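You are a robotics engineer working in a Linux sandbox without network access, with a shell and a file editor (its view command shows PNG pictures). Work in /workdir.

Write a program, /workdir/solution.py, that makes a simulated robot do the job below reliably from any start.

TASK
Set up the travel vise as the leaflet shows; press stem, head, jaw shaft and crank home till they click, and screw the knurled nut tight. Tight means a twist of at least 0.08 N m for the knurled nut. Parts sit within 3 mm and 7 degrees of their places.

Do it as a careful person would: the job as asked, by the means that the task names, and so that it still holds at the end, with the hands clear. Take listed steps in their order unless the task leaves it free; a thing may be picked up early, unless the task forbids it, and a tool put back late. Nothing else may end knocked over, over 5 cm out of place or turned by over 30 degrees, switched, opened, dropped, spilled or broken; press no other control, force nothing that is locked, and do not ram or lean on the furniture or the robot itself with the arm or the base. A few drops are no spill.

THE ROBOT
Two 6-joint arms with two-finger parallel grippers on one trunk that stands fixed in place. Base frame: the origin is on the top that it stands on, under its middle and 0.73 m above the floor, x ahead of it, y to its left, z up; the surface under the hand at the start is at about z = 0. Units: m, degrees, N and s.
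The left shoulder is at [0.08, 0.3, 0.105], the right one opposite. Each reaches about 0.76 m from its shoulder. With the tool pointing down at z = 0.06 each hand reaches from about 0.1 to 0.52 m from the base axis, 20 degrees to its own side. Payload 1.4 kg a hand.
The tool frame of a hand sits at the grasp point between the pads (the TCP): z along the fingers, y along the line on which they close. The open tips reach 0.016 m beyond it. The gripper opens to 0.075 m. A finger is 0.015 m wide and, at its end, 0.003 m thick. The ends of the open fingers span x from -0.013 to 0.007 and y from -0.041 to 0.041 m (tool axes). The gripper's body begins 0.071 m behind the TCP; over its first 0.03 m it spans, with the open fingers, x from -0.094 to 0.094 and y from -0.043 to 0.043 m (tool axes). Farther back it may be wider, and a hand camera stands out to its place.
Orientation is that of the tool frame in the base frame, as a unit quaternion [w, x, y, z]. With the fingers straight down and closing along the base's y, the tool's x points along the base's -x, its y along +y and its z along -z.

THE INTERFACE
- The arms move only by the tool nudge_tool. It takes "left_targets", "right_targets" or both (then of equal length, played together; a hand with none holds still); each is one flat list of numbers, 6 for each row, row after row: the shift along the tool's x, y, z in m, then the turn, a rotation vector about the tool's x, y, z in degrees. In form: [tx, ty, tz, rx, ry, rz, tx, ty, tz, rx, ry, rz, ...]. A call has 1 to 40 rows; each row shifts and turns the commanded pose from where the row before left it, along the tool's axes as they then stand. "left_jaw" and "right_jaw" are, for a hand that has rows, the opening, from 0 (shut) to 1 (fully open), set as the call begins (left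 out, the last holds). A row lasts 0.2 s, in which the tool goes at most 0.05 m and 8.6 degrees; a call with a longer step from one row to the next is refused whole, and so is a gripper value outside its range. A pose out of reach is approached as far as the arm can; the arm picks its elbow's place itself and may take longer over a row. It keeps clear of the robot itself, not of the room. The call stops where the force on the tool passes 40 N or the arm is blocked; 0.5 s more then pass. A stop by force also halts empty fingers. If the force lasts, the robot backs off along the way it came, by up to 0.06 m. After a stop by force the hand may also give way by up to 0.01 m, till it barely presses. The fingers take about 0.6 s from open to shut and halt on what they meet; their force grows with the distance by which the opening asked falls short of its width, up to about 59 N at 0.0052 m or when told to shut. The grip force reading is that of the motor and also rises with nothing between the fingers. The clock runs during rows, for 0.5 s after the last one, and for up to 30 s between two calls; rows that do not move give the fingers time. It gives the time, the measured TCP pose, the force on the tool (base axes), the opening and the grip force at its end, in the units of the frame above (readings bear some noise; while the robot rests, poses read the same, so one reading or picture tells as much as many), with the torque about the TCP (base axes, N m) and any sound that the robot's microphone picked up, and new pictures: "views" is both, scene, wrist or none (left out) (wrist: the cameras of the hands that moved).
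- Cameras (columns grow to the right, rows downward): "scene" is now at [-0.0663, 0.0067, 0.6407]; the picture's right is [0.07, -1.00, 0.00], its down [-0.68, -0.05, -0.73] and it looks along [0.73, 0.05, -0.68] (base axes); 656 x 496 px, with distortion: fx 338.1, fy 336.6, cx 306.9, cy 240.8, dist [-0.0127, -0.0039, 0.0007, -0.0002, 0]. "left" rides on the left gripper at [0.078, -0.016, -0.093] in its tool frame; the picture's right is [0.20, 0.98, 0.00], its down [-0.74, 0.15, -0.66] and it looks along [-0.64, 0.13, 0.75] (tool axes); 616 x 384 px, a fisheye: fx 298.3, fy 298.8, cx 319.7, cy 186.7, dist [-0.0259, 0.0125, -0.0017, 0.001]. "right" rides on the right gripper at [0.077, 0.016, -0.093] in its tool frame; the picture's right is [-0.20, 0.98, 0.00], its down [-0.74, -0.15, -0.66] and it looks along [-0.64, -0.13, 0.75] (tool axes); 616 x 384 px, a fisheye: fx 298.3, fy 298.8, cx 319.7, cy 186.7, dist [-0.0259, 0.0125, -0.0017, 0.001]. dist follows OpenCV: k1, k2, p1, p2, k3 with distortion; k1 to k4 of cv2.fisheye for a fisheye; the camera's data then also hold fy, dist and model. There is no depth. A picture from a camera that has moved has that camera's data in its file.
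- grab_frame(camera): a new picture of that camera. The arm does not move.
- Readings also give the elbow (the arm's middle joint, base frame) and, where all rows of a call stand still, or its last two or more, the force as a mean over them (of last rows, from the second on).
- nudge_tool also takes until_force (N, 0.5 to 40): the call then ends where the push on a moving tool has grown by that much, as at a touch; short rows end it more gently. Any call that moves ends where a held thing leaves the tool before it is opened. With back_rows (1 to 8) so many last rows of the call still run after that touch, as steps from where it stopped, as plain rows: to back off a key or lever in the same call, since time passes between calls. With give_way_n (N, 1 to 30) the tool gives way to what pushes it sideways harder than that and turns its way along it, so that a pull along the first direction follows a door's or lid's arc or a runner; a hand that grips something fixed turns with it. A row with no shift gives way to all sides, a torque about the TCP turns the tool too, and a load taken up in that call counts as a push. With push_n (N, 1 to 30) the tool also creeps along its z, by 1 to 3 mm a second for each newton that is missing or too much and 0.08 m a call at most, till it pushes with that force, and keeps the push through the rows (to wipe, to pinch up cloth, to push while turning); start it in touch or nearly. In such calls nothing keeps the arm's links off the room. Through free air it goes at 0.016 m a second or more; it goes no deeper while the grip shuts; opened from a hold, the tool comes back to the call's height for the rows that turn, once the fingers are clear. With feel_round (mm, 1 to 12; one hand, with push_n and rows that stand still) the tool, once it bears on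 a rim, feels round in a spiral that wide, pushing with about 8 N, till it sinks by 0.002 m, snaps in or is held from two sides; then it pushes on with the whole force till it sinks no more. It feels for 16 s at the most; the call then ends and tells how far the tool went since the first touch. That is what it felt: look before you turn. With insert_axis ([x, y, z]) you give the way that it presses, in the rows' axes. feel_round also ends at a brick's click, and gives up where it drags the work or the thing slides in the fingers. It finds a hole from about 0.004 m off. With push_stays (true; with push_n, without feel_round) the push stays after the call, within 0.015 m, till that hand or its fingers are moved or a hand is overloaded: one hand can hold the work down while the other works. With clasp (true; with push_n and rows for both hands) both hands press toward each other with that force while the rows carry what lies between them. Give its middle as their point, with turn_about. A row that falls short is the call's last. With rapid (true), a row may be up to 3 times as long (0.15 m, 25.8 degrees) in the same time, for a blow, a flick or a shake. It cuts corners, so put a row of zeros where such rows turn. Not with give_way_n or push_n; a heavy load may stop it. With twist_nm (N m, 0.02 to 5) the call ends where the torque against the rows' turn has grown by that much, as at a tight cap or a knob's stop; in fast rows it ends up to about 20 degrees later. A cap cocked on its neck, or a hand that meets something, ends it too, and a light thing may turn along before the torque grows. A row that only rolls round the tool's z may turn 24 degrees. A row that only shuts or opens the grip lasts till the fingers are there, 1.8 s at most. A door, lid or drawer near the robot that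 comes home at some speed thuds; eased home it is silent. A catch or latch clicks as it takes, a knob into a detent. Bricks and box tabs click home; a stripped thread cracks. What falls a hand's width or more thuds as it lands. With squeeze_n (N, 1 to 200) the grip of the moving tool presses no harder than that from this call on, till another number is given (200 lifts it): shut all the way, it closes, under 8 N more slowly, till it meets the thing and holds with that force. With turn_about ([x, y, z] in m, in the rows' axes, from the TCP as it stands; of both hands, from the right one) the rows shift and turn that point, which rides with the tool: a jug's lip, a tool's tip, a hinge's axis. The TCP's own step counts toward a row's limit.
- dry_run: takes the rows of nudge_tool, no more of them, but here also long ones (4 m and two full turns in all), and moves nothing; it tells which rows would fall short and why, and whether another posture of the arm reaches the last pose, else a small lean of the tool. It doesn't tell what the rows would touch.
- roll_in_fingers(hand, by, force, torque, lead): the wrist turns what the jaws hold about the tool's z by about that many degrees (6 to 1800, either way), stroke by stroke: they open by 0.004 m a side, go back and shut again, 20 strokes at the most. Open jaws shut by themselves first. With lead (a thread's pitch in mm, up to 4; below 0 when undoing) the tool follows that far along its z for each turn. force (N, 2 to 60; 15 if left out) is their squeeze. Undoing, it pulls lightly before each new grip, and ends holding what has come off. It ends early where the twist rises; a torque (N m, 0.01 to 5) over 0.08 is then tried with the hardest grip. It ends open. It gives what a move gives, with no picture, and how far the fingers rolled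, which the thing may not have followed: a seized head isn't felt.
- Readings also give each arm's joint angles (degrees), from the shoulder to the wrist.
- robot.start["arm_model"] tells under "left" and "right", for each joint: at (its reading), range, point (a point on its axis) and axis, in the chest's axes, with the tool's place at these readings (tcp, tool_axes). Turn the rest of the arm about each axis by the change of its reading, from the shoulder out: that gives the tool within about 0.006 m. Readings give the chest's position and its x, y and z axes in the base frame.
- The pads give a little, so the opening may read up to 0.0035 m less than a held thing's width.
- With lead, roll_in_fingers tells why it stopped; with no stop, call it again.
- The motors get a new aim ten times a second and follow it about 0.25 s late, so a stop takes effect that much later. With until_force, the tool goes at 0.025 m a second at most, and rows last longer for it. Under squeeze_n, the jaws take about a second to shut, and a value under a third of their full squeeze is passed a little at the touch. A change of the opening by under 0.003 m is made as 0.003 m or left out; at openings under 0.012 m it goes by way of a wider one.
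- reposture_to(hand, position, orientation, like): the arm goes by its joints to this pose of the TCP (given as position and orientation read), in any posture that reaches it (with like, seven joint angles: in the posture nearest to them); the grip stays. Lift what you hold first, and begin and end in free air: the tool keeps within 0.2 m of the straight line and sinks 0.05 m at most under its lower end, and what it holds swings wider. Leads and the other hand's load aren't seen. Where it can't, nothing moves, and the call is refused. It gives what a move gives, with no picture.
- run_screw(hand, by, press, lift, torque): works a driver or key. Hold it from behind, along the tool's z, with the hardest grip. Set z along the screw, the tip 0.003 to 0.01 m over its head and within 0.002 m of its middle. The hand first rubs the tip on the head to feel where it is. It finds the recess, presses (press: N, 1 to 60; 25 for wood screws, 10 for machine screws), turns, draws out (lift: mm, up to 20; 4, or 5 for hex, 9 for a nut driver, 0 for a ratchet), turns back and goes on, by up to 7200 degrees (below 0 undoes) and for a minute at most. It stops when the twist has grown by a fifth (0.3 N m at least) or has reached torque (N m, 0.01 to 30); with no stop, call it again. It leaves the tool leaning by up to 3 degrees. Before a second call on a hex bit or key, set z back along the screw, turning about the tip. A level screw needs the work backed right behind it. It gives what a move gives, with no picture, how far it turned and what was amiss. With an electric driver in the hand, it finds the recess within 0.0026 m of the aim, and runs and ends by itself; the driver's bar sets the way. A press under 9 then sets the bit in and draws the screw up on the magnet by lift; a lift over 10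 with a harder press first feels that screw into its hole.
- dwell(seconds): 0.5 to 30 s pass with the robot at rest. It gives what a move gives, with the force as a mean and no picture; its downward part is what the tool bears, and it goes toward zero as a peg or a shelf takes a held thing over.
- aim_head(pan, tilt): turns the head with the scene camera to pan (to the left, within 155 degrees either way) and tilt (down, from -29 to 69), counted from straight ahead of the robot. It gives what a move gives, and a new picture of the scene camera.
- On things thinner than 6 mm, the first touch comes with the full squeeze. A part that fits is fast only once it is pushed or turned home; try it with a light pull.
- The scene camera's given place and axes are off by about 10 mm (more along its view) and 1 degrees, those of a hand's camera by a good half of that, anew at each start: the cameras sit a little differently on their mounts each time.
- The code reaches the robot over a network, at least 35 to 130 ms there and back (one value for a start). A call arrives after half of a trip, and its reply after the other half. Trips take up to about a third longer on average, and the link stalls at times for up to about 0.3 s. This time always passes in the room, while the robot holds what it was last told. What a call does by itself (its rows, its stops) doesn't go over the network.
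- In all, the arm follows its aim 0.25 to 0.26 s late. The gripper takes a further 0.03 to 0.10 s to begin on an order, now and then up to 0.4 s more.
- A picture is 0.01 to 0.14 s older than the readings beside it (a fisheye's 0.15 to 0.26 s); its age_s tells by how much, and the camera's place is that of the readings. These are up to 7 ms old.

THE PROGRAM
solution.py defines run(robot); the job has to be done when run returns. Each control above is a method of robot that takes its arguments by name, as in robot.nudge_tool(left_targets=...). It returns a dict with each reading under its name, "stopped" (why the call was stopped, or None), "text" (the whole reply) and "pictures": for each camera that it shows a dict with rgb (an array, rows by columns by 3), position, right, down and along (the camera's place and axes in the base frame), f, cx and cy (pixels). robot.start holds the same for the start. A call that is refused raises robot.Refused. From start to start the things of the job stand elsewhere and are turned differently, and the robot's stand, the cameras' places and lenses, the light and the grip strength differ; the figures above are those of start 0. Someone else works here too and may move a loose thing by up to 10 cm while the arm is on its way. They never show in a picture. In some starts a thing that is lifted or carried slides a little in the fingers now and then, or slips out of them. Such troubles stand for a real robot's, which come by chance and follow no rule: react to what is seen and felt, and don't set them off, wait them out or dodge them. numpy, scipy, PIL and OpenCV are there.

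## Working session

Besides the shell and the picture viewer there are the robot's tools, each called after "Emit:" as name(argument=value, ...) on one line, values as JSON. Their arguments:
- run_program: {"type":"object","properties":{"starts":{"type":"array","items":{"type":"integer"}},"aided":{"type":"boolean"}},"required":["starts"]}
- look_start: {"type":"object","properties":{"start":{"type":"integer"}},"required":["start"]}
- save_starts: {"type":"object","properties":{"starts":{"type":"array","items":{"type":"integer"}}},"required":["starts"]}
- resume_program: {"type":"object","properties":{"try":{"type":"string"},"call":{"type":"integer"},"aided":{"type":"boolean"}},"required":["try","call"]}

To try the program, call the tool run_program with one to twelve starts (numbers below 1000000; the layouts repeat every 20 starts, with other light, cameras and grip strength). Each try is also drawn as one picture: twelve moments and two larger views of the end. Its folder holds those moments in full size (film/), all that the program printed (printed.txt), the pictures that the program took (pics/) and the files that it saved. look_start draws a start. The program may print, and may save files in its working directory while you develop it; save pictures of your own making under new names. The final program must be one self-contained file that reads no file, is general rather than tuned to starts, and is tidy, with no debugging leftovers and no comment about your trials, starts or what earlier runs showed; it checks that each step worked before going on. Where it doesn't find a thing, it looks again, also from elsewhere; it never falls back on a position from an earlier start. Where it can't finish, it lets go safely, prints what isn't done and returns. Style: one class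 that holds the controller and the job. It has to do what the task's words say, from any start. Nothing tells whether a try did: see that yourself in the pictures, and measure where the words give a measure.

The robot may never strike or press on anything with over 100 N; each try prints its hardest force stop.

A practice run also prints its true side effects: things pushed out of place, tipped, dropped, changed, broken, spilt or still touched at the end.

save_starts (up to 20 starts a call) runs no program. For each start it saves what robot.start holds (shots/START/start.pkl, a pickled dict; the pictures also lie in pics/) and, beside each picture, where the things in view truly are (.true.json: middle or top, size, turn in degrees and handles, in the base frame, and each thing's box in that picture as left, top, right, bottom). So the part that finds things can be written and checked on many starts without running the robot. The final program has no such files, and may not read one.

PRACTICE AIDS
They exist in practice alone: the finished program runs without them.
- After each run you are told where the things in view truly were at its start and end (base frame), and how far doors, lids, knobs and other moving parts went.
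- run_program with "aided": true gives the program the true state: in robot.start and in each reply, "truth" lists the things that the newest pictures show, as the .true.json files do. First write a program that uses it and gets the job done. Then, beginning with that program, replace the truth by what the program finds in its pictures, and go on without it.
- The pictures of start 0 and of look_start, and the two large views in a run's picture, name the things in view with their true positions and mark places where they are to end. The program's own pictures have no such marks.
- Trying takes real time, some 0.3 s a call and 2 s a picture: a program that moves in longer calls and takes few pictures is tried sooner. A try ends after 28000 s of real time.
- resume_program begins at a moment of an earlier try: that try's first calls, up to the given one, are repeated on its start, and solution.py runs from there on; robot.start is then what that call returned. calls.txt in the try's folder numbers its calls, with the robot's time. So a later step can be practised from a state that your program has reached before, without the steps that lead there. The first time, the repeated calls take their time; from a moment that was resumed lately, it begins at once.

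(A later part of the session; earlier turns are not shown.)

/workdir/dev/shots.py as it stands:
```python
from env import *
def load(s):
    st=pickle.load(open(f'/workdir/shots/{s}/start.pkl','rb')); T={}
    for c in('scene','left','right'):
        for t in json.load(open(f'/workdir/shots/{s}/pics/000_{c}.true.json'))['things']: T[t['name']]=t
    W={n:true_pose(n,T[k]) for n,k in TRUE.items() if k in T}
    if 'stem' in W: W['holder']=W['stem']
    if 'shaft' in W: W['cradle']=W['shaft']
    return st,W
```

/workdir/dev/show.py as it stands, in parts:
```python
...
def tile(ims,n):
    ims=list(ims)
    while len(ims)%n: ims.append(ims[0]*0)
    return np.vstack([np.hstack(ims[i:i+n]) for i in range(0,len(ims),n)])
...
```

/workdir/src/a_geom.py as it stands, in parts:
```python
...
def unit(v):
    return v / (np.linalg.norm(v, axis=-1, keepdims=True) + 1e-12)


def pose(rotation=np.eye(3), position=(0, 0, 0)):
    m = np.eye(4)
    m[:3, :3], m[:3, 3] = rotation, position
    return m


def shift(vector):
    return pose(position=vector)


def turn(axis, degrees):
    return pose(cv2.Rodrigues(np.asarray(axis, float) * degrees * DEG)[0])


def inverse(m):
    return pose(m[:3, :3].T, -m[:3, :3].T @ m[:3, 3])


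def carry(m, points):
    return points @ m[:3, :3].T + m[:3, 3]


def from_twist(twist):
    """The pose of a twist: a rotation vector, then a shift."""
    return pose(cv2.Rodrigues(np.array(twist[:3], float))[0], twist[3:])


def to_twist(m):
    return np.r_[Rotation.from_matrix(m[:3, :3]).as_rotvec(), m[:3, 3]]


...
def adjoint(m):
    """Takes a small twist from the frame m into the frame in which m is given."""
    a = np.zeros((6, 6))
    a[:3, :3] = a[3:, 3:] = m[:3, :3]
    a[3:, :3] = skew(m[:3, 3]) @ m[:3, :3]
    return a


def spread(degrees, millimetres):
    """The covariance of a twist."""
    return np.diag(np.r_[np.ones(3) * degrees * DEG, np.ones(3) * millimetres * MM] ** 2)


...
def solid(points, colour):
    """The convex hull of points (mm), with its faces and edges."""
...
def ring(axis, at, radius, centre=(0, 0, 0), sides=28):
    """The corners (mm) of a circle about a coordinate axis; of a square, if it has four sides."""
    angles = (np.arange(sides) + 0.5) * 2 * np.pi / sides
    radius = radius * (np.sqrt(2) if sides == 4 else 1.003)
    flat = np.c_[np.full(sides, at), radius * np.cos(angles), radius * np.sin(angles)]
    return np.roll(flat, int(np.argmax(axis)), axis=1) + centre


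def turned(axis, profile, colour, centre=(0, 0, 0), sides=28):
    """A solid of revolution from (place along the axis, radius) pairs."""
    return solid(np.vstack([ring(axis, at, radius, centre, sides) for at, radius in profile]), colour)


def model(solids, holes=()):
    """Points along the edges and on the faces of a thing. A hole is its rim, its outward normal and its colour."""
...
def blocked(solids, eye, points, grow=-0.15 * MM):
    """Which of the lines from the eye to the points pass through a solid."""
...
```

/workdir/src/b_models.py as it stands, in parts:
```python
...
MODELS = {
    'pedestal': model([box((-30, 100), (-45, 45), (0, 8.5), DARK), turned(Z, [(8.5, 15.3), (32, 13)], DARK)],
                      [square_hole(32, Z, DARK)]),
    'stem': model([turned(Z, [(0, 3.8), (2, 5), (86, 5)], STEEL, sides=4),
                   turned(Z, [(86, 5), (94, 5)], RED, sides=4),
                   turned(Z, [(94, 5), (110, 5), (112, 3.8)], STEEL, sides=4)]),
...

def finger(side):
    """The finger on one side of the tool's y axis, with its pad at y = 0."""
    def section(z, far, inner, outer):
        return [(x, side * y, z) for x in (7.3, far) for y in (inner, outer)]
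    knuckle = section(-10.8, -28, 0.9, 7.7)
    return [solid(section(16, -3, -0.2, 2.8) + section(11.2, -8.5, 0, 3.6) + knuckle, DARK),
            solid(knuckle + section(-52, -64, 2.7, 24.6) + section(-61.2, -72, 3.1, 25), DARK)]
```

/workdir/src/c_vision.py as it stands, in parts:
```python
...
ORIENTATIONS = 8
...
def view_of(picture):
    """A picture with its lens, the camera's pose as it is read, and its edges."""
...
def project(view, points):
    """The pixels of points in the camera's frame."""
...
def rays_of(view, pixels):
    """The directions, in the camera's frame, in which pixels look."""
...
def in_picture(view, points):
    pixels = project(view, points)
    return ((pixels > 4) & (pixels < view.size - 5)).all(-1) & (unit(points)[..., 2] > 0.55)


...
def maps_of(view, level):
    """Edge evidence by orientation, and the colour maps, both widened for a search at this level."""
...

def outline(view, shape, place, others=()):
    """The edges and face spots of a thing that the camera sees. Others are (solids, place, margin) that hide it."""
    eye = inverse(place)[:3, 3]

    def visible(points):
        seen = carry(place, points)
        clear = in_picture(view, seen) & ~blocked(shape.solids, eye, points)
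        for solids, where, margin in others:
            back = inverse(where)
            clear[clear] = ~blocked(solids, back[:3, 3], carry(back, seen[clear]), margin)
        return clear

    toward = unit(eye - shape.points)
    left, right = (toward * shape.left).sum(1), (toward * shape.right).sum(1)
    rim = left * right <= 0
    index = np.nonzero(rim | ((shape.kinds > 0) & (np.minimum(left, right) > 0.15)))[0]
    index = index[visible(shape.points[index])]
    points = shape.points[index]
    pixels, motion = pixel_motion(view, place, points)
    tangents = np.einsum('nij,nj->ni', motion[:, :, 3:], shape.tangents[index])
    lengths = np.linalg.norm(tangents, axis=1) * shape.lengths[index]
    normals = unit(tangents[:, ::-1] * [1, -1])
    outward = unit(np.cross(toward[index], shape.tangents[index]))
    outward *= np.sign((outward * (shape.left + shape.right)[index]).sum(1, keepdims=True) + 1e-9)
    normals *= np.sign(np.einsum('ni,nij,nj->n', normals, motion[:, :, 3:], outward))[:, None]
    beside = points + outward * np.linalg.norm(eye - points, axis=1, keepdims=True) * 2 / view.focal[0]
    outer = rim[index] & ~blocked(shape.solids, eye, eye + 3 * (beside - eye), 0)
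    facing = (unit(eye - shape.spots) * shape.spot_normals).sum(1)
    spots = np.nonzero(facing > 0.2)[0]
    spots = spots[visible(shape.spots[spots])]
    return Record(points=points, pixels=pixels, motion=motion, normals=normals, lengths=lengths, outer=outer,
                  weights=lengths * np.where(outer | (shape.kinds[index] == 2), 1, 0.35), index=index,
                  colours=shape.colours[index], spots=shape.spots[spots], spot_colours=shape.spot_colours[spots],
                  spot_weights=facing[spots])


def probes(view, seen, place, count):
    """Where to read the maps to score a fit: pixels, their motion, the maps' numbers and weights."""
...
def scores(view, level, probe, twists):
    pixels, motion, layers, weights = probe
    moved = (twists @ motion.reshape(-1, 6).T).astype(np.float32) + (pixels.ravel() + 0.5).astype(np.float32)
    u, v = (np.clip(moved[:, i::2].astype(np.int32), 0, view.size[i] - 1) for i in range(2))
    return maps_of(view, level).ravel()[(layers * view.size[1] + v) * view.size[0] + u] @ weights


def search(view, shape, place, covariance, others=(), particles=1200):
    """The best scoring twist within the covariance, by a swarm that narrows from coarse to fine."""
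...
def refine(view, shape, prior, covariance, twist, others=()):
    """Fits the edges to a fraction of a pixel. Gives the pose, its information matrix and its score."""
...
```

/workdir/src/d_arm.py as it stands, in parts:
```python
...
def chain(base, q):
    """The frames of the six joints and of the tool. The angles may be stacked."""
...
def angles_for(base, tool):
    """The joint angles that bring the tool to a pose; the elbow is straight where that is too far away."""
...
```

```bash
cd /workdir; python3 - <<'E'
s=open('src/b_models.py').read()
b=s.index("}\n\n\ndef finger")
s=s[:b]+"""    'leaflet': model([solid([(x, y, z) for y in (-210, 210) for x, z in ((0, 1), (134, 265), (137, 263), (3, 0))],
                            WHITE)]),
}


def finger(side):
    \"\"\"The finger on one side of the tool's y axis, with its pad at y = 0.\"\"\"
    def section(z, far, inner, outer):
        return [(x, side * y, z) for x in (7.3, far) for y in (inner, outer)]
    knuckle = section(-10.8, -27.9, 0.9, 7.7)
    return [solid(section(16, -3.1, 0, 2.8) + section(11.2, -8.5, 0, 3.6) + knuckle, DARK),
            solid(knuckle + section(-30, -44.8, 1.9, 15.2) + section(-52, -76, 2.7, 24), DARK),
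            solid(section(-52, -76, 2.7, 24) + section(-61.2, -90, 3.1, 24.8), DARK)]


def links(side):
    \"\"\"The solids of an arm, for each frame of its chain.\"\"\"
    return {0: [turned(Z, [(0, 48), (145, 55)], DARK, sides=8)],
            1: [box((-38, 38), (-40, 40), (0, 300), WHITE)],
            2: [box((-95, 40), (-55, 55), (-40, 80), DARK), box((-90, -30), (-32, 32), (80, 275), WHITE)],
            3: [box((-88, 30), (-36, 36), (-32, 32), DARK), box((-88, -35), (-32, 32), (32, 104), DARK)],
            6: [box((-94, 9), (-46, 46), (-88, -61), DARK),
                turned(Z, [(-196, 32), (-88, 32)], DARK, centre=(-44, 0, 0), sides=8),
                box((58, 96), (16 * side - 18, 16 * side + 18), (-118, -75), DARK),
                box((-15, 60), (16 * side - 16, 16 * side + 16), (-125, -103), DARK)]}


FINGERS = {side: finger(side) for side in (1, -1)}
LINKS = {'left': links(-1), 'right': links(1)}
MAST = [turned(Z, [(0, 62), (25, 62)], DARK, sides=8), box((-75, 35), (-32, 32), (0, 700), DARK)]


"""
open('src/b_models.py','w').write(s)
E
cd dev; cat > t8.py <<'E'
from shots import *
S,FIT=pickle.load(open('/workdir/v/col.pkl','rb'))
ims=[]
for s in (0,9,12,18,1,8):
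    st,W=load(s); v=view_of(st['pictures']['scene']); C=inverse(FIT[s]); items=[]
    for h,y in(('left',.3),('right',-.3)):
        base=np.array([.06,y,0]); T=pose(Rotation.from_quat(np.roll(st[h+'_orientation'],-1)).as_matrix(),st[h+'_position'])
        F=chain(base,angles_for(base,T))
        items+=[(so,C@F[k]) for k,so in LINKS[h].items()]+[(FINGERS[k],C@F[6]@shift([0,k*.0375,0])) for k in(1,-1)]
    items.append((MAST,C))
    L=shift([W['stem'][0,3]+.0625,W['stem'][1,3]-.19,0]); 
    tw,sc=search(v,MODELS['leaflet'],C@L,spread([1,3,1],[10,10,3])); r=refine(v,MODELS['leaflet'],C@L,spread([1,3,1],[10,10,3]),tw)
    print(s,r.edges,r.score,to_twist(inverse(C@L)@r.place)*np.r_[[57.3]*3,[1000]*3])
    items.append((MODELS['leaflet'].solids,r.place)); items.append((MODELS['leaflet'].solids,C@shift([0,.55,0])@L))
    im=gam(v.rgb[...,::-1]).copy()
    for so,P in items:
        for x in so:
            for a,b,*_ in x.edges:
                p=carry(P,np.linspace(a,b,6))
                if (p[:,2]>.1).all(): cv2.polylines(im,[project(v,p).astype(np.int32)],False,(0,255,0),1)
    ims.append(im)
cv2.imwrite('/workdir/v/a.png',tile(ims,3))
E
python3 t8.py
```

```text
0 0.7144309986649661 0.8768096851836891 [-0.39  3.12 -0.21  1.06 -0.47  2.98]
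9 0.7065984794226818 0.8554055984620936 [ 1.21 -1.87 -0.9  -2.32 -6.22  0.49]
12 0.707865895093551 0.7042746352453831 [ 0.41 -0.36  0.61 -2.39 -0.86  5.91]
18 0.3737665372168961 0.5265201396789052 [ 0.12 -2.79 -0.02  3.49 24.06 -0.64]
1 0.8042119418462159 0.8816442436004581 [-1.06  3.26 -1.88  1.98  2.4   6.53]
8 0.681356544252596 0.8059562317869859 [-0.03  1.21 -1.57 -6.75 -3.31  1.33]
```

View /workdir/v/a.png

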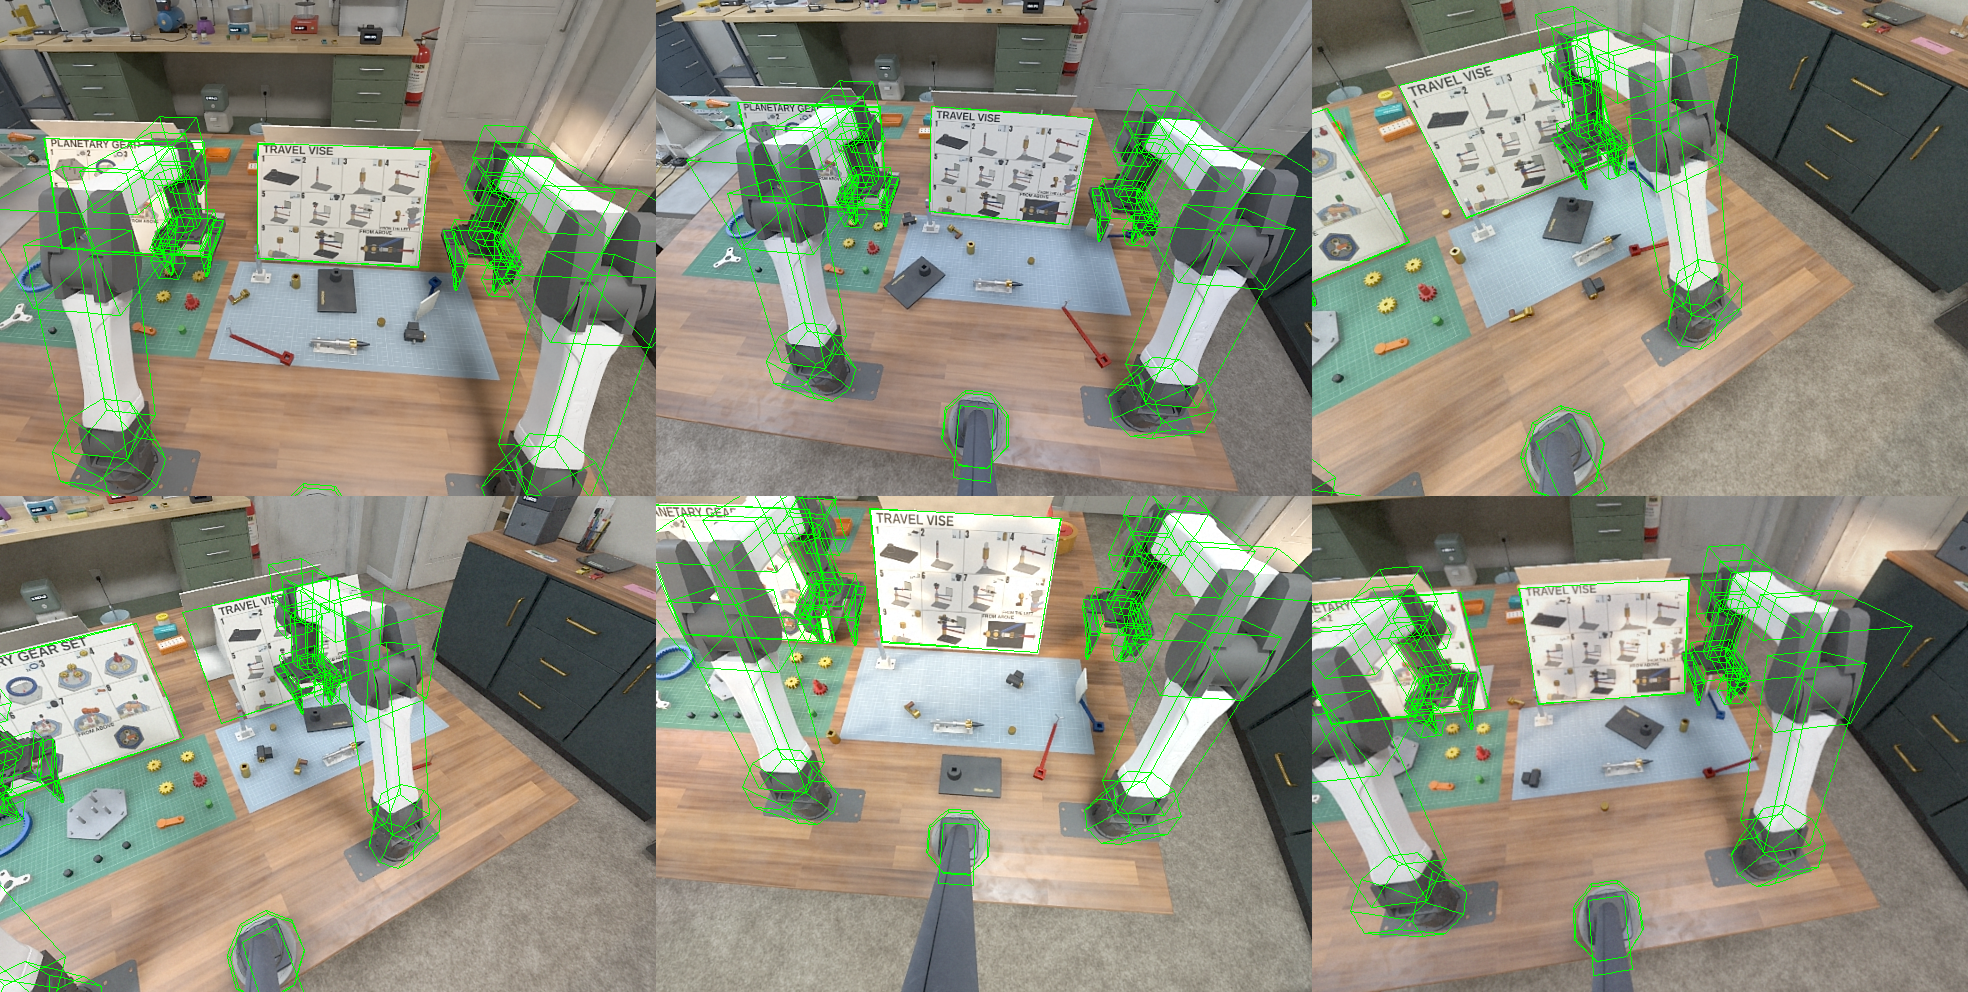

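```bash
cd /workdir; cat > src/e_find.py <<'E'
# ---------------------------------------------------------------- finding things

REGION = np.array([[0.07, -0.62], [0.68, 0.52]])


def resting(name, up):
    """A thing's model, and its pose when it rests on the table with this direction up."""
    rotation = Rotation.align_vectors([Z], [unit(np.array(up, float))])[0].as_matrix()
    return Record(shape=MODELS[name], pose=pose(rotation, -Z * (MODELS[name].corners @ rotation[2]).min()), stand=None)


def standing(name, stand):
    """The same for a thing in its stand."""
    return Record(shape=model(MODELS[name].solids + MODELS[stand].solids), pose=resting(stand, Z).pose, stand=stand)


def looks(colour, anchor, period, stances, knocked=()):
    """How a thing shows: a colour, a point (mm) that has it, the turn after which it looks the same, the ways in
    which it is laid out, and the ways in which it may lie after a fall."""
    return Record(colour=colour, anchor=np.array(anchor) * MM, period=period, stances=stances, knocked=list(knocked))


LOOKS = {
    'pedestal': looks(DARK, (35, 0, 8), 360, [resting('pedestal', Z)]),
    'screen': looks(BLUE, (0, 0, 9), 360, [resting('screen', Z)],
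                    [resting('screen', (0.3, -0.9, -0.3)), resting('screen', (-0.45, 0.6, -0.65))]),
    'rest': looks(RED, (0, 0, 9), 360, [resting('rest', Z)],
                  [resting('rest', (0.05, k, 0.15)) for k in (1, -1)] + [resting('rest', (0.24, 0, -1))]),
    'shaft': looks(BRASS, (35, 0, 0), 360, [standing('shaft', 'cradle')], [resting('shaft', Z)]),
    'stem': looks(RED, (0, 0, 90), 360, [standing('stem', 'holder')], [resting('stem', X)]),
    'head': looks(DARK, (0, 0, -5), 360, [resting('head', up) for up in (Y, -Y, Z)],
                  [resting('head', up) for up in (X, -X)]),
    'crank': looks(BRASS, (-7, 0, 0), 360, [resting('crank', up) for up in ((0, 1, -0.125), (0, -1, -0.125), -X)],
                   [resting('crank', (1, 0, -0.45))]),
    'sleeve': looks(BRASS, (0, 0, 18), 90, [resting('sleeve', Z)], [resting('sleeve', X)]),
    'nut': looks(BRASS, (0, 0, 7), 1, [resting('nut', Z)], [resting('nut', X), resting('nut', -Z)]),
}


def table_spread(world, anchor, degrees, millimetres):
    """The covariance of a thing that may turn about a point and slide on the table."""
    to_own = adjoint(shift(anchor) @ pose(world[:3, :3].T))
    return to_own @ spread([1.5, 1.5, degrees], [millimetres, millimetres, 1.5]) @ to_own.T


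def quality(fit):
    return -1.0 if fit is None else (fit.edges + fit.score) / 2


def detect(view, camera, look, stances, others, wanted, tries=7):
    """Looks for a thing wherever its colour shows. Gives the fits, best first. Wanted picks places on the table."""
    rows, columns = np.nonzero(maps_of(view, 0)[ORIENTATIONS + look.colour] > 0.3)
    pixels = np.c_[columns, rows][::len(rows) // 15000 + 1].astype(float)
    if not len(pixels):
        return []
    rays = rays_of(view, pixels)
    rays = rays[in_picture(view, rays) & (rays @ camera[2, :3] < -0.2)]
    back, guesses = inverse(camera), []
    for stance in stances:
        anchor = carry(stance.pose, look.anchor)
        points = rays * ((anchor[2] - camera[2, 3]) / (rays @ camera[2, :3]))[:, None]
        points = points[wanted(carry(camera, points)[:, :2])]
        points = carry(camera, points[~hidden(points, others)])
        cells, member = np.unique(np.floor(points[:, :2] / max(0.04, 0.12 * camera[2, 3])), axis=0, return_inverse=True)
        period = look.period if stance.pose[2, 2] > 0.9 else 360
        for cell in range(len(cells)):
            spots = points[member.ravel() == cell]
            spots = spots[::len(spots) // 120 + 1]
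            middle = spots.mean(0)
            level = 1 if np.linalg.norm(middle - camera[:3, 3]) > 0.3 else 2
            for yaw in range(0, period, 15):
                world = shift(middle) @ turn(Z, yaw) @ shift(-anchor) @ stance.pose
                seen = outline(view, stance.shape, back @ world, others)
                if seen.share < 0.5 or seen.lengths.sum() < 15:
                    continue
                moves = np.array([np.r_[0, 0, k * DEG, spot - middle] for k in (-5, 0, 5) for spot in spots])
                twists = moves @ adjoint(inverse(world) @ shift(middle)).T
                value = scores(view, level, probes(view, seen, back @ world, 50), twists)
                guesses.append((value.max(), stance, world @ from_twist(twists[value.argmax()])))
    fits, taken = [], []
    for _, stance, world in sorted(guesses, key=lambda guess: -guess[0]):
        near = [other for other in taken if gap(other @ shift(look.anchor), world @ shift(look.anchor))[0] < 0.02]
        if len(near) > tries / 2 or any(gap(other, world)[1] < 20 for other in near):
            continue
        taken.append(world)
        covariance = table_spread(world, look.anchor, 7, 4)
        twist, _ = search(view, stance.shape, back @ world, covariance, others, particles=400)
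        fit = refine(view, stance.shape, back @ world, covariance, twist, others)
        if fit is not None:
            fit.world, fit.stance = camera @ fit.place, stance
            fits.append(fit)
        if len(taken) == tries:
            break
    return sorted(fits, key=lambda fit: -quality(fit))


def in_region(points):
    return ((points > REGION[0]) & (points < REGION[1])).all(-1)


E
python3 - <<'E'
s=open('/workdir/src/c_vision.py').read()
s=s.replace('''def outline(view, shape, place, others=()):
    """The edges and face spots of a thing that the camera sees. Others are (solids, place, margin) that hide it."""
    eye = inverse(place)[:3, 3]

    def visible(points):
        seen = carry(place, points)
        clear = in_picture(view, seen) & ~blocked(shape.solids, eye, points)
        for solids, where, margin in others:
            back = inverse(where)
            clear[clear] = ~blocked(solids, back[:3, 3], carry(back, seen[clear]), margin)
        return clear
''','''def screen_of(solids, place, margin):
    """Solids at a place in the camera's frame, as something that hides what lies behind it."""
    middles = carry(place, np.array([s.middle for s in solids]))
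    sines = (np.array([s.radius for s in solids]) + margin) / np.linalg.norm(middles, axis=1)
    return Record(solids=solids, back=inverse(place), margin=margin, toward=unit(middles),
                  cosines=np.where(sines < 1, np.sqrt(np.abs(1 - sines ** 2)), -1))


def hidden(points, others):
    """Which points in the camera's frame lie behind one of the screens."""
    hit, rays = np.zeros(len(points), bool), unit(points)
    for other in others:
        ahead = (rays @ other.toward.T > other.cosines).any(0)
        if ahead.any():
            hit |= blocked(itertools.compress(other.solids, ahead), other.back[:3, 3], carry(other.back, points),
                           other.margin)
    return hit


def outline(view, shape, place, others=()):
    """The edges and face spots of a thing that the camera sees, and their share of all that face it."""
    eye = inverse(place)[:3, 3]
''')
s=s.replace('''    index = index[visible(shape.points[index])]
    points = shape.points[index]
''','''    facing = (unit(eye - shape.spots) * shape.spot_normals).sum(1)
    spots = np.nonzero(facing > 0.2)[0]
    both = np.vstack([shape.points[index], shape.spots[spots]])
    bare = ~blocked(shape.solids, eye, both)
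    visible = bare & in_picture(view, carry(place, both)) & ~hidden(carry(place, both), others)
    index, spots = index[visible[:len(index)]], spots[visible[len(index):]]
    points = shape.points[index]
''')
s=s.replace('''    facing = (unit(eye - shape.spots) * shape.spot_normals).sum(1)
    spots = np.nonzero(facing > 0.2)[0]
    spots = spots[visible(shape.spots[spots])]
''','')
s=s.replace("spot_weights=facing[spots])","spot_weights=facing[spots], share=visible.sum() / max(bare.sum(), 1))")
open('/workdir/src/c_vision.py','w').write(s)
E
cd dev; cat > t9.py <<'E'
from shots import *
S,FIT=pickle.load(open('/workdir/v/col.pkl','rb'))
for s in map(int,sys.argv[1:]):
    st,W=load(s); v=view_of(st['pictures']['scene']); C=inverse(v.read); oth=[]
    for h,y in(('left',.3),('right',-.3)):
        base=np.array([.06,y,0]); T=pose(Rotation.from_quat(np.roll(st[h+'_orientation'],-1)).as_matrix(),st[h+'_position'])
        F=chain(base,angles_for(base,T))
        oth+=[screen_of(so,C@F[k],.004) for k,so in LINKS[h].items()]+[screen_of(FINGERS[k],C@F[6]@shift([0,k*.0375,0]),.008) for k in(1,-1)]
    oth.append(screen_of(MAST,C,.01)); out=[];t0=time.time(); base_o=list(oth)
    for n,L in LOOKS.items():
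        fits=detect(v,v.read,L,L.stances,oth,in_region)
        Wt=v.read@inverse(FIT[s])@W[n] if n in W else np.eye(4)
        sh=outline(v,MODELS[n],C@Wt,base_o).share
        e=[(np.linalg.norm(carry(f.world,L.anchor)-carry(Wt,L.anchor)),gap(f.world,Wt)[1]) for f in fits]
        good=[quality(f) for f,x in zip(fits,e) if x[0]<.02]; bad=[quality(f) for f,x in zip(fits,e) if x[0]>=.02]
        ok=bool(fits) and e[0][0]<.02
        out.append(f"{n[:4]}{'' if ok else '!!'} {max(good,default=0):.2f}/{max(bad,default=0):.2f}"+(f" a{e[0][1]:.0f}" if ok and e[0][1]>12 and n not in('nut','sleeve','stem') else '')+(f' v{sh:.1f}' if sh<.9 else ''))
        if ok: oth.append(screen_of(fits[0].stance.shape.solids,fits[0].place,.003))
    print(s,f'{time.time()-t0:.0f}s',' | '.join(out),flush=True)
E
export OMP_NUM_THREADS=1 OPENBLAS_NUM_THREADS=1; (python3 t9.py 0 1 2 3 4 5 6 7 8 9 > /tmp/a.txt & python3 t9.py 10 11 12 13 14 15 16 17 18 19 > /tmp/b.txt; wait); cat /tmp/a.txt /tmp/b.txt
```

```text
0 0s pede!! 0.00/0.00 v0.0 | scre!! 0.00/0.00 v0.0 | rest!! 0.00/0.00 v0.0 | shaf!! 0.00/0.00 v0.0 | stem!! 0.00/0.00 v0.0 | head!! 0.00/0.00 v0.0 | cran!! 0.00/0.00 v0.0 | slee!! 0.00/0.00 v0.0 | nut!! 0.00/0.00 v0.0
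1 0s pede!! 0.00/0.00 v0.0 | scre!! 0.00/0.00 v0.0 | rest!! 0.00/0.00 v0.0 | shaf!! 0.00/0.00 v0.0 | stem!! 0.00/0.00 v0.0 | head!! 0.00/0.00 v0.0 | cran!! 0.00/0.00 v0.0 | slee!! 0.00/0.00 v0.0 | nut!! 0.00/0.00 v0.0
2 0s pede!! 0.00/0.00 v0.0 | scre!! 0.00/0.00 v0.0 | rest!! 0.00/0.00 v0.0 | shaf!! 0.00/0.00 v0.0 | stem!! 0.00/0.00 v0.0 | head!! 0.00/0.00 v0.0 | cran!! 0.00/0.00 v0.0 | slee!! 0.00/0.00 v0.0 | nut!! 0.00/0.00 v0.0
3 0s pede!! 0.00/0.00 v0.0 | scre!! 0.00/0.00 v0.0 | rest!! 0.00/0.00 v0.0 | shaf!! 0.00/0.00 v0.0 | stem!! 0.00/0.00 v0.0 | head!! 0.00/0.00 v0.0 | cran!! 0.00/0.00 v0.0 | slee!! 0.00/0.00 v0.0 | nut!! 0.00/0.00 v0.0
4 0s pede!! 0.00/0.00 v0.0 | scre!! 0.00/0.00 v0.0 | rest!! 0.00/0.00 v0.0 | shaf!! 0.00/0.00 v0.0 | stem!! 0.00/0.00 v0.0 | head!! 0.00/0.00 v0.0 | cran!! 0.00/0.00 v0.0 | slee!! 0.00/0.00 v0.0 | nut!! 0.00/0.00 v0.0
5 0s pede!! 0.00/0.00 v0.0 | scre!! 0.00/0.00 v0.0 | rest!! 0.00/0.00 v0.0 | shaf!! 0.00/0.00 v0.0 | stem!! 0.00/0.00 v0.0 | head!! 0.00/0.00 v0.0 | cran!! 0.00/0.00 v0.0 | slee!! 0.00/0.00 v0.0 | nut!! 0.00/0.00 v0.0
6 0s pede!! 0.00/0.00 v0.0 | scre!! 0.00/0.00 v0.0 | rest!! 0.00/0.00 v0.0 | shaf!! 0.00/0.00 v0.0 | stem!! 0.00/0.00 v0.0 | head!! 0.00/0.00 v0.0 | cran!! 0.00/0.00 v0.0 | slee!! 0.00/0.00 v0.0 | nut!! 0.00/0.00 v0.0
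7 0s pede!! 0.00/0.00 v0.0 | scre!! 0.00/0.00 v0.0 | rest!! 0.00/0.00 v0.0 | shaf!! 0.00/0.00 v0.0 | stem!! 0.00/0.00 v0.0 | head!! 0.00/0.00 v0.0 | cran!! 0.00/0.00 v0.0 | slee!! 0.00/0.00 v0.0 | nut!! 0.00/0.00 v0.0
8 0s pede!! 0.00/0.00 v0.0 | scre!! 0.00/0.00 v0.0 | rest!! 0.00/0.00 v0.0 | shaf!! 0.00/0.00 v0.0 | stem!! 0.00/0.00 v0.0 | head!! 0.00/0.00 v0.0 | cran!! 0.00/0.00 v0.0 | slee!! 0.00/0.00 v0.0 | nut!! 0.00/0.00 v0.0
9 0s pede!! 0.00/0.00 v0.0 | scre!! 0.00/0.00 v0.0 | rest!! 0.00/0.00 v0.0 | shaf!! 0.00/0.00 v0.0 | stem!! 0.00/0.00 v0.0 | head!! 0.00/0.00 v0.0 | cran!! 0.00/0.00 v0.0 | slee!! 0.00/0.00 v0.0 | nut!! 0.00/0.00 v0.0
10 2s pede!! 0.00/0.23 v0.0 | scre!! 0.00/0.00 v0.0 | rest!! 0.00/0.00 v0.0 | shaf!! 0.00/0.00 v0.0 | stem!! 0.00/0.00 v0.0 | head!! 0.00/0.16 v0.0 | cran!! 0.00/0.00 v0.0 | slee!! 0.00/0.00 v0.0 | nut!! 0.00/0.00 v0.0
11 0s pede!! 0.00/0.00 v0.0 | scre!! 0.00/0.00 v0.0 | rest!! 0.00/0.00 v0.0 | shaf!! 0.00/0.00 v0.0 | stem!! 0.00/0.00 v0.0 | head!! 0.00/0.00 v0.0 | cran!! 0.00/0.00 v0.0 | slee!! 0.00/0.00 v0.0 | nut!! 0.00/0.00 v0.0
12 10s pede 0.88/0.45 | scre!! 0.00/0.00 v0.0 | rest 0.42/0.29 a166 v0.4 | shaf 0.62/0.52 | stem!! 0.00/0.37 v0.0 | head 0.73/0.56 | cran 0.59/0.45 a180 v0.2 | slee!! 0.00/0.46 v0.0 | nut!! 0.00/0.75 v0.0
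13 0s pede!! 0.00/0.00 v0.0 | scre!! 0.00/0.00 v0.0 | rest!! 0.00/0.00 v0.0 | shaf!! 0.00/0.00 v0.0 | stem!! 0.00/0.00 v0.0 | head!! 0.00/0.00 v0.0 | cran!! 0.00/0.00 v0.0 | slee!! 0.00/0.00 v0.0 | nut!! 0.00/0.00 v0.0
14 0s pede!! 0.00/0.00 v0.0 | scre!! 0.00/0.00 v0.0 | rest!! 0.00/0.00 v0.0 | shaf!! 0.00/0.00 v0.0 | stem!! 0.00/0.00 v0.0 | head!! 0.00/0.00 v0.0 | cran!! 0.00/0.00 v0.0 | slee!! 0.00/0.00 v0.0 | nut!! 0.00/0.00 v0.0
15 0s pede!! 0.00/0.00 v0.0 | scre!! 0.00/0.00 v0.0 | rest!! 0.00/0.00 v0.0 | shaf!! 0.00/0.00 v0.0 | stem!! 0.00/0.00 v0.0 | head!! 0.00/0.00 v0.0 | cran!! 0.00/0.00 v0.0 | slee!! 0.00/0.00 v0.0 | nut!! 0.00/0.00 v0.0
16 0s pede!! 0.00/0.00 v0.0 | scre!! 0.00/0.00 v0.0 | rest!! 0.00/0.00 v0.0 | shaf!! 0.00/0.00 v0.0 | stem!! 0.00/0.00 v0.0 | head!! 0.00/0.00 v0.0 | cran!! 0.00/0.00 v0.0 | slee!! 0.00/0.00 v0.0 | nut!! 0.00/0.00 v0.0
17 0s pede!! 0.00/0.00 v0.0 | scre!! 0.00/0.00 v0.0 | rest!! 0.00/0.00 v0.0 | shaf!! 0.00/0.00 v0.0 | stem!! 0.00/0.00 v0.0 | head!! 0.00/0.00 v0.0 | cran!! 0.00/0.00 v0.0 | slee!! 0.00/0.00 v0.0 | nut!! 0.00/0.00 v0.0
18 0s pede!! 0.00/0.00 v0.0 | scre!! 0.00/0.00 v0.0 | rest!! 0.00/0.00 v0.0 | shaf!! 0.00/0.00 v0.0 | stem!! 0.00/0.00 v0.0 | head!! 0.00/0.00 v0.0 | cran!! 0.00/0.00 v0.0 | slee!! 0.00/0.00 v0.0 | nut!! 0.00/0.00 v0.0
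19 0s pede!! 0.00/0.00 v0.0 | scre!! 0.00/0.00 v0.0 | rest!! 0.00/0.00 v0.0 | shaf!! 0.00/0.00 v0.0 | stem!! 0.00/0.00 v0.0 | head!! 0.00/0.00 v0.0 | cran!! 0.00/0.00 v0.0 | slee!! 0.00/0.00 v0.0 | nut!! 0.00/0.00 v0.0
```

```bash
cd /workdir; python3 - <<'E'
s=open('src/b_models.py').read()
s=s.replace("box((-75, 35), (-32, 32), (0, 700), DARK)]","\n        solid(np.vstack([ring(Z, 0, 32, sides=4), ring(Z, 520, 30, (-100, 0, 0), 4)]), DARK)]").replace("sides=8), \n","sides=8),\n")
open('src/b_models.py','w').write(s)
E
cd dev; export OMP_NUM_THREADS=1 OPENBLAS_NUM_THREADS=1; (python3 t9.py 0 1 2 3 4 5 6 7 8 9 > /tmp/a.txt & python3 t9.py 10 11 12 13 14 15 16 17 18 19 > /tmp/b.txt; wait); cat /tmp/a.txt /tmp/b.txt | sed 's/0\././g'
```

```text
0 27s pede .83/.56 | scre .69/.29 | rest .73/.53 | shaf .65/.44 | stem .68/.38 | head .72/.53 | cran .72/.41 a15 | slee .72/.46 | nut .85/.71
1 30s pede .88/.56 v.8 | scre .76/.40 | rest .74/.50 | shaf .61/.42 | stem .57/.45 | head .67/.54 a179 | cran .57/.45 a13 | slee .65/.42 v.7 | nut .87/.71
2 30s pede .88/.56 | scre .76/.45 | rest .70/.49 | shaf .60/.44 | stem .66/.36 | head .75/.51 a180 | cran .65/.58 a15 | slee .66/.54 | nut .81/.74
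3 29s pede .87/.58 | scre .80/.46 | rest .77/.48 | shaf .61/.48 | stem .64/.45 | head .75/.52 | cran .67/.53 a18 | slee .73/.38 | nut .81/.79
4 25s pede .88/.59 | scre .75/.45 | rest .75/.57 | shaf .64/.41 | stem .61/.37 | head .71/.55 a180 | cran .58/.54 a15 | slee .79/.45 | nut .82/.67
5 28s pede .87/.56 | scre .72/.37 | rest .79/.62 | shaf .63/.45 | stem .62/.24 | head .71/.56 a180 | cran!! .00/.64 | slee .65/.53 | nut!! .70/.77
6 29s pede .89/.56 | scre .80/.42 | rest .76/.52 | shaf .60/.48 | stem .68/.39 | head .67/.46 | cran!! .59/.82 | slee .67/.46 | nut .88/.77
7 22s pede!! .00/.88 | scre .63/.34 | rest .71/.49 | shaf .63/.40 | stem!! .00/.68 | head .73/.48 | cran!! .00/.62 | slee!! .00/.62 | nut!! .65/.74
8 23s pede .85/.53 | scre .77/.48 v.8 | rest .83/.45 v.6 | shaf .55/.38 | stem .64/.40 | head .78/.55 | cran!! .00/.73 | slee .77/.44 | nut!! .64/.73
9 25s pede .85/.60 | scre!! .00/.44 v.2 | rest .77/.60 | shaf .61/.40 | stem .69/.39 | head .69/.50 a179 | cran .60/.56 a14 | slee .64/.41 | nut .82/.78
10 26s pede .88/.58 | scre .67/.32 a170 | rest .75/.63 | shaf .61/.48 | stem .66/.40 | head .66/.50 | cran!! .66/.70 | slee .66/.59 | nut .81/.75
11 30s pede .89/.59 | scre .69/.44 | rest .77/.52 | shaf .61/.43 | stem .67/.31 | head .69/.49 | cran .60/.54 a14 | slee .74/.55 | nut .86/.75
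12 25s pede .88/.45 | scre!! .00/.29 v.0 | rest .42/.38 a166 v.4 | shaf .62/.51 | stem .69/.37 | head .73/.56 | cran .70/.55 a16 | slee .64/.40 | nut .82/.75
13 37s pede .90/.57 | scre .69/.42 | rest .73/.54 | shaf .59/.45 | stem .69/.38 | head .76/.62 | cran .66/.59 a15 | slee .78/.46 | nut .77/.76
14 28s pede .89/.59 | scre .79/.45 v.8 | rest .76/.63 | shaf .62/.40 | stem .72/.38 | head .77/.50 | cran .67/.47 a14 | slee .66/.38 | nut .82/.69
15 30s pede .89/.60 | scre .73/.44 | rest!! .00/.39 v.1 | shaf .63/.44 | stem .68/.43 | head .69/.47 a180 | cran .70/.56 a15 | slee .66/.38 | nut .83/.66
16 29s pede .90/.61 | scre .80/.43 | rest .79/.50 | shaf .62/.39 | stem .67/.47 | head .69/.50 a180 | cran .68/.64 a15 | slee .61/.47 | nut .82/.67
17 34s pede .86/.56 | scre .74/.46 | rest .77/.49 | shaf .60/.48 | stem .72/.33 | head .59/.52 a180 | cran .67/.55 a14 | slee .75/.43 | nut .75/.68
18 28s pede .81/.67 v.8 | scre!! .00/.43 v.0 | rest!! .00/.41 v.3 | shaf!! .00/.43 v.6 | stem .63/.33 | head .73/.50 | cran .59/.49 a14 | slee .70/.45 | nut .85/.67
19 21s pede .86/.57 | scre .65/.39 | rest .78/.48 | shaf .57/.41 | stem .60/.43 | head!! .00/.48 v.3 | cran!! .00/.54 v.4 | slee .70/.34 | nut .80/.70
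```

```bash
cd /workdir; python3 - <<'E'
s=open('src/e_find.py').read()
s=s.replace("(0, 1, -0.125), (0, -1, -0.125)","(0, 1, 0.125), (0, -1, 0.125)")
a=s.index("def detect");b=s.index("def in_region")
s=s[:a]+'''def detect(view, camera, look, stances, others, wanted, tries=7):
    """Looks for a thing wherever its colour shows, at the places on the table that are wanted. Gives the fits,
    best first; their worth is lowered where the patch of colour reaches beyond the thing."""
    mask = maps_of(view, 0)[ORIENTATIONS + look.colour] > 0.3
    every = mask.sum() // 15000 + 1
    patches = cv2.connectedComponents(mask.astype(np.uint8))[1][mask][::every]
    rays = rays_of(view, np.argwhere(mask)[::every, ::-1].astype(float))
    keep = np.nonzero(in_picture(view, rays) & (rays @ camera[2, :3] < -0.2))[0]
    keep = keep[~hidden(rays[keep] * (camera[2, 3] / -(rays[keep] @ camera[2, :3]))[:, None], others)]
    rays, patches = rays[keep], patches[keep]
    back, guesses = inverse(camera), []
    for stance in stances:
        anchor = carry(stance.pose, look.anchor)
        points = carry(camera, rays * ((anchor[2] - camera[2, 3]) / (rays @ camera[2, :3]))[:, None])
        points = points[wanted(points[:, :2])]
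        cells, member = np.unique(np.floor(points[:, :2] / max(0.04, 0.12 * camera[2, 3])), axis=0, return_inverse=True)
        period = look.period if stance.pose[2, 2] > 0.9 else 360
        for cell in range(len(cells)):
            spots = points[member.ravel() == cell]
            middle = spots.mean(0)
            distance = np.linalg.norm(middle - camera[:3, 3])
            if len(spots) * every * (distance / view.focal[0]) ** 2 < look.area * MM ** 2:
                continue
            moves = np.array([np.r_[0, 0, k * DEG, spot - middle] for k in (-5, 0, 5)
                              for spot in spots[::len(spots) // 80 + 1]])
            for yaw in range(0, period, 15):
                world = shift(middle) @ turn(Z, yaw) @ shift(-anchor) @ stance.pose
                seen = outline(view, stance.shape, back @ world)
                if seen.share > 0.5 and seen.lengths.sum() > 15:
                    twists = moves @ adjoint(inverse(world) @ shift(middle)).T
                    value = scores(view, 1 if distance > 0.3 else 2, probes(view, seen, back @ world, 50), twists)
                    guesses.append((value.max(), stance, world @ from_twist(twists[value.argmax()])))
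    fits, taken = [], []
    for _, stance, world in sorted(guesses, key=lambda guess: -guess[0]):
        near = [other for other in taken if gap(other @ shift(look.anchor), world @ shift(look.anchor))[0] < 0.02]
        if len(near) > tries / 2 or any(gap(other, world)[1] < 20 for other in near):
            continue
        taken.append(world)
        covariance = table_spread(world, look.anchor, 7, 4)
        twist, _ = search(view, stance.shape, back @ world, covariance, others, particles=400)
        fit = refine(view, stance.shape, back @ world, covariance, twist, others)
        if fit is not None and fit.seen.share > 0.5:
            inside = hidden(2 * rays, [screen_of(stance.shape.solids, fit.place, 1.5 * fit.place[2, 3] / view.focal[0])])
            touched = np.isin(patches, patches[inside])
            fit.world, fit.stance = camera @ fit.place, stance
            fit.worth = quality(fit) - 0.3 * (1 - inside.sum() / max(touched.sum(), 1))
            fits.append(fit)
        if len(taken) == tries:
            break
    return sorted(fits, key=lambda fit: -fit.worth)


'''+s[b:]
s=s.replace('''def looks(colour, anchor, period, stances, knocked=()):
    """How a thing shows: a colour, a point (mm) that has it, the turn after which it looks the same, the ways in
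    which it is laid out, and the ways in which it may lie after a fall."""
    return Record(colour=colour, anchor=np.array(anchor) * MM, period=period, stances=stances, knocked=list(knocked))''','''def looks(colour, anchor, area, period, stances, knocked=()):
    """How a thing shows: a colour, a point (mm) that has it, the least area (mm2) of it there, the turn after which
    it looks the same, the ways in which it is laid out, and the ways in which it may lie after a fall."""
    return Record(colour=colour, anchor=np.array(anchor) * MM, area=area, period=period, stances=stances,
                  knocked=list(knocked))''')
for a,b in [("(35, 0, 8), 360","(35, 0, 8), 900, 360"),("(0, 0, 9), 360","(0, 0, 9), 100, 360"),("(35, 0, 0), 360","(35, 0, 0), 40, 360"),("(0, 0, 90), 360","(0, 0, 90), 10, 360"),("(0, 0, -5), 360","(0, 0, -5), 200, 360"),("(-7, 0, 0), 360","(-7, 0, 0), 50, 360"),("(0, 0, 18), 90","(0, 0, 18), 100, 90"),("(0, 0, 7), 1,","(0, 0, 7), 40, 1,")]: s=s.replace(a,b)
open('src/e_find.py','w').write(s)
s=open('dev/t9.py').read()
s=s.replace("quality(f)","f.worth").replace("Wt=v.read@inverse(FIT[s])@W[n] if n in W else np.eye(4)","Wt=v.read@inverse(FIT[s])@W[n] if n in W else np.eye(4); L0=L").replace("np.linalg.norm(carry(f.world,L.anchor)-carry(Wt,L.anchor))","np.linalg.norm(unit(carry(C@f.world,L.anchor))-unit(carry(C@Wt,L.anchor)))*.75")
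open('dev/t9.py','w').write(s)
E
cd dev; export OMP_NUM_THREADS=1 OPENBLAS_NUM_THREADS=1; (python3 t9.py 0 1 2 3 4 5 6 7 8 9 > /tmp/a.txt & python3 t9.py 10 11 12 13 14 15 16 17 18 19 > /tmp/b.txt; wait); cat /tmp/a.txt /tmp/b.txt | sed 's/0\././g'
```

```text
0 11s pede .79/.56 | scre .69/.00 | rest .73/.51 | shaf .65/.44 | stem .68/.41 | head .72/.25 | cran .75/.56 | slee .74/.45 | nut .85/.71
1 12s pede .88/.52 v.8 | scre .76/.04 | rest .73/.48 | shaf .61/.37 | stem .58/.33 | head .67/.25 a179 | cran .70/.32 | slee .49/.40 v.7 | nut .87/.71
2 10s pede .88/.56 | scre .76/.43 | rest .70/.48 | shaf .60/.44 | stem .66/.37 | head .75/.30 a180 | cran .70/.54 | slee .66/.42 | nut .81/.74
3 10s pede .87/.58 | scre .80/.30 | rest .77/.46 | shaf .61/.48 | stem .64/.14 | head .75/.31 | cran .74/.60 | slee .72/.37 | nut .81/.79
4 9s pede .87/.59 | scre .75/.43 | rest .75/.55 | shaf .64/.33 | stem .61/.37 | head .71/.34 a180 | cran .65/.51 | slee .79/.30 | nut .82/.67
5 12s pede .87/.56 | scre .72/.28 | rest .79/.60 | shaf .63/.39 | stem .62/.24 | head .71/.29 a180 | cran .76/.62 | slee .65/.40 | nut!! .70/.72
6 11s pede .89/.56 | scre .80/.41 | rest .76/.48 | shaf .60/.48 | stem .68/.35 | head .66/.25 | cran .72/.45 | slee .67/.42 | nut .88/.74
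7 8s pede .88/.56 | scre .63/.42 | rest .72/.38 | shaf .63/.40 | stem .68/.38 | head .73/.00 | cran!! .00/.42 | slee!! .39/.41 | nut!! .65/.69
8 10s pede .85/.53 | scre .77/.48 v.8 | rest .82/.42 v.6 | shaf .55/.38 | stem .64/.40 | head .78/.29 | cran!! .50/.54 | slee .77/.38 | nut!! .64/.64
9 11s pede .85/.60 | scre!! .00/.44 v.2 | rest .77/.57 | shaf .61/.40 | stem .69/.39 | head .66/.30 a179 | cran .66/.44 | slee .64/.42 | nut .82/.75
10 10s pede .88/.58 | scre .60/.11 | rest .75/.61 | shaf .61/.48 | stem .66/.12 | head .51/.29 | cran .73/.55 | slee .66/.37 | nut .81/.72
11 12s pede .89/.53 | scre .72/.43 | rest .76/.50 | shaf .62/.41 | stem .67/.31 | head .69/.24 | cran .73/.53 | slee .75/.40 | nut .86/.75
12 9s pede .88/.39 | scre!! .00/.00 v.0 | rest .35/.20 a165 v.4 | shaf .62/.51 | stem .69/.11 | head .72/.06 | cran .76/.53 | slee .63/.38 | nut .82/.75
13 14s pede .90/.57 | scre .70/.39 | rest .73/.54 | shaf .59/.45 | stem .69/.35 | head .76/.27 | cran .68/.44 | slee .78/.30 | nut .77/.76
14 11s pede .89/.59 | scre .79/.35 v.8 | rest .76/.61 | shaf .62/.40 | stem .72/.00 | head .77/.29 | cran .76/.47 | slee .66/.34 | nut .82/.69
15 11s pede .89/.48 | scre .73/.42 | rest!! .00/.28 v.1 | shaf .63/.44 | stem .68/.42 | head .67/.22 a180 | cran .72/.55 | slee .66/.37 | nut .83/.66
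16 10s pede .90/.60 | scre .80/.40 | rest .79/.48 | shaf .62/.40 | stem .67/.38 | head .69/.28 a180 | cran .68/.50 | slee .61/.37 | nut .82/.61
17 12s pede .85/.56 | scre .74/.42 | rest .77/.46 | shaf .60/.48 | stem .72/.07 | head .29/.27 | cran .67/.54 | slee .75/.43 | nut .75/.67
18 11s pede .51/.27 v.8 | scre!! .00/.35 v.0 | rest!! .00/.27 v.3 | shaf!! .00/.40 v.6 | stem .63/.21 | head .73/.41 | cran .72/.48 | slee .71/.44 | nut .85/.59
19 9s pede .86/.57 | scre .65/.33 | rest .79/.45 | shaf .57/.41 | stem .60/.43 | head!! .00/.26 v.3 | cran!! .00/.56 v.4 | slee .70/.00 | nut .80/.70
```

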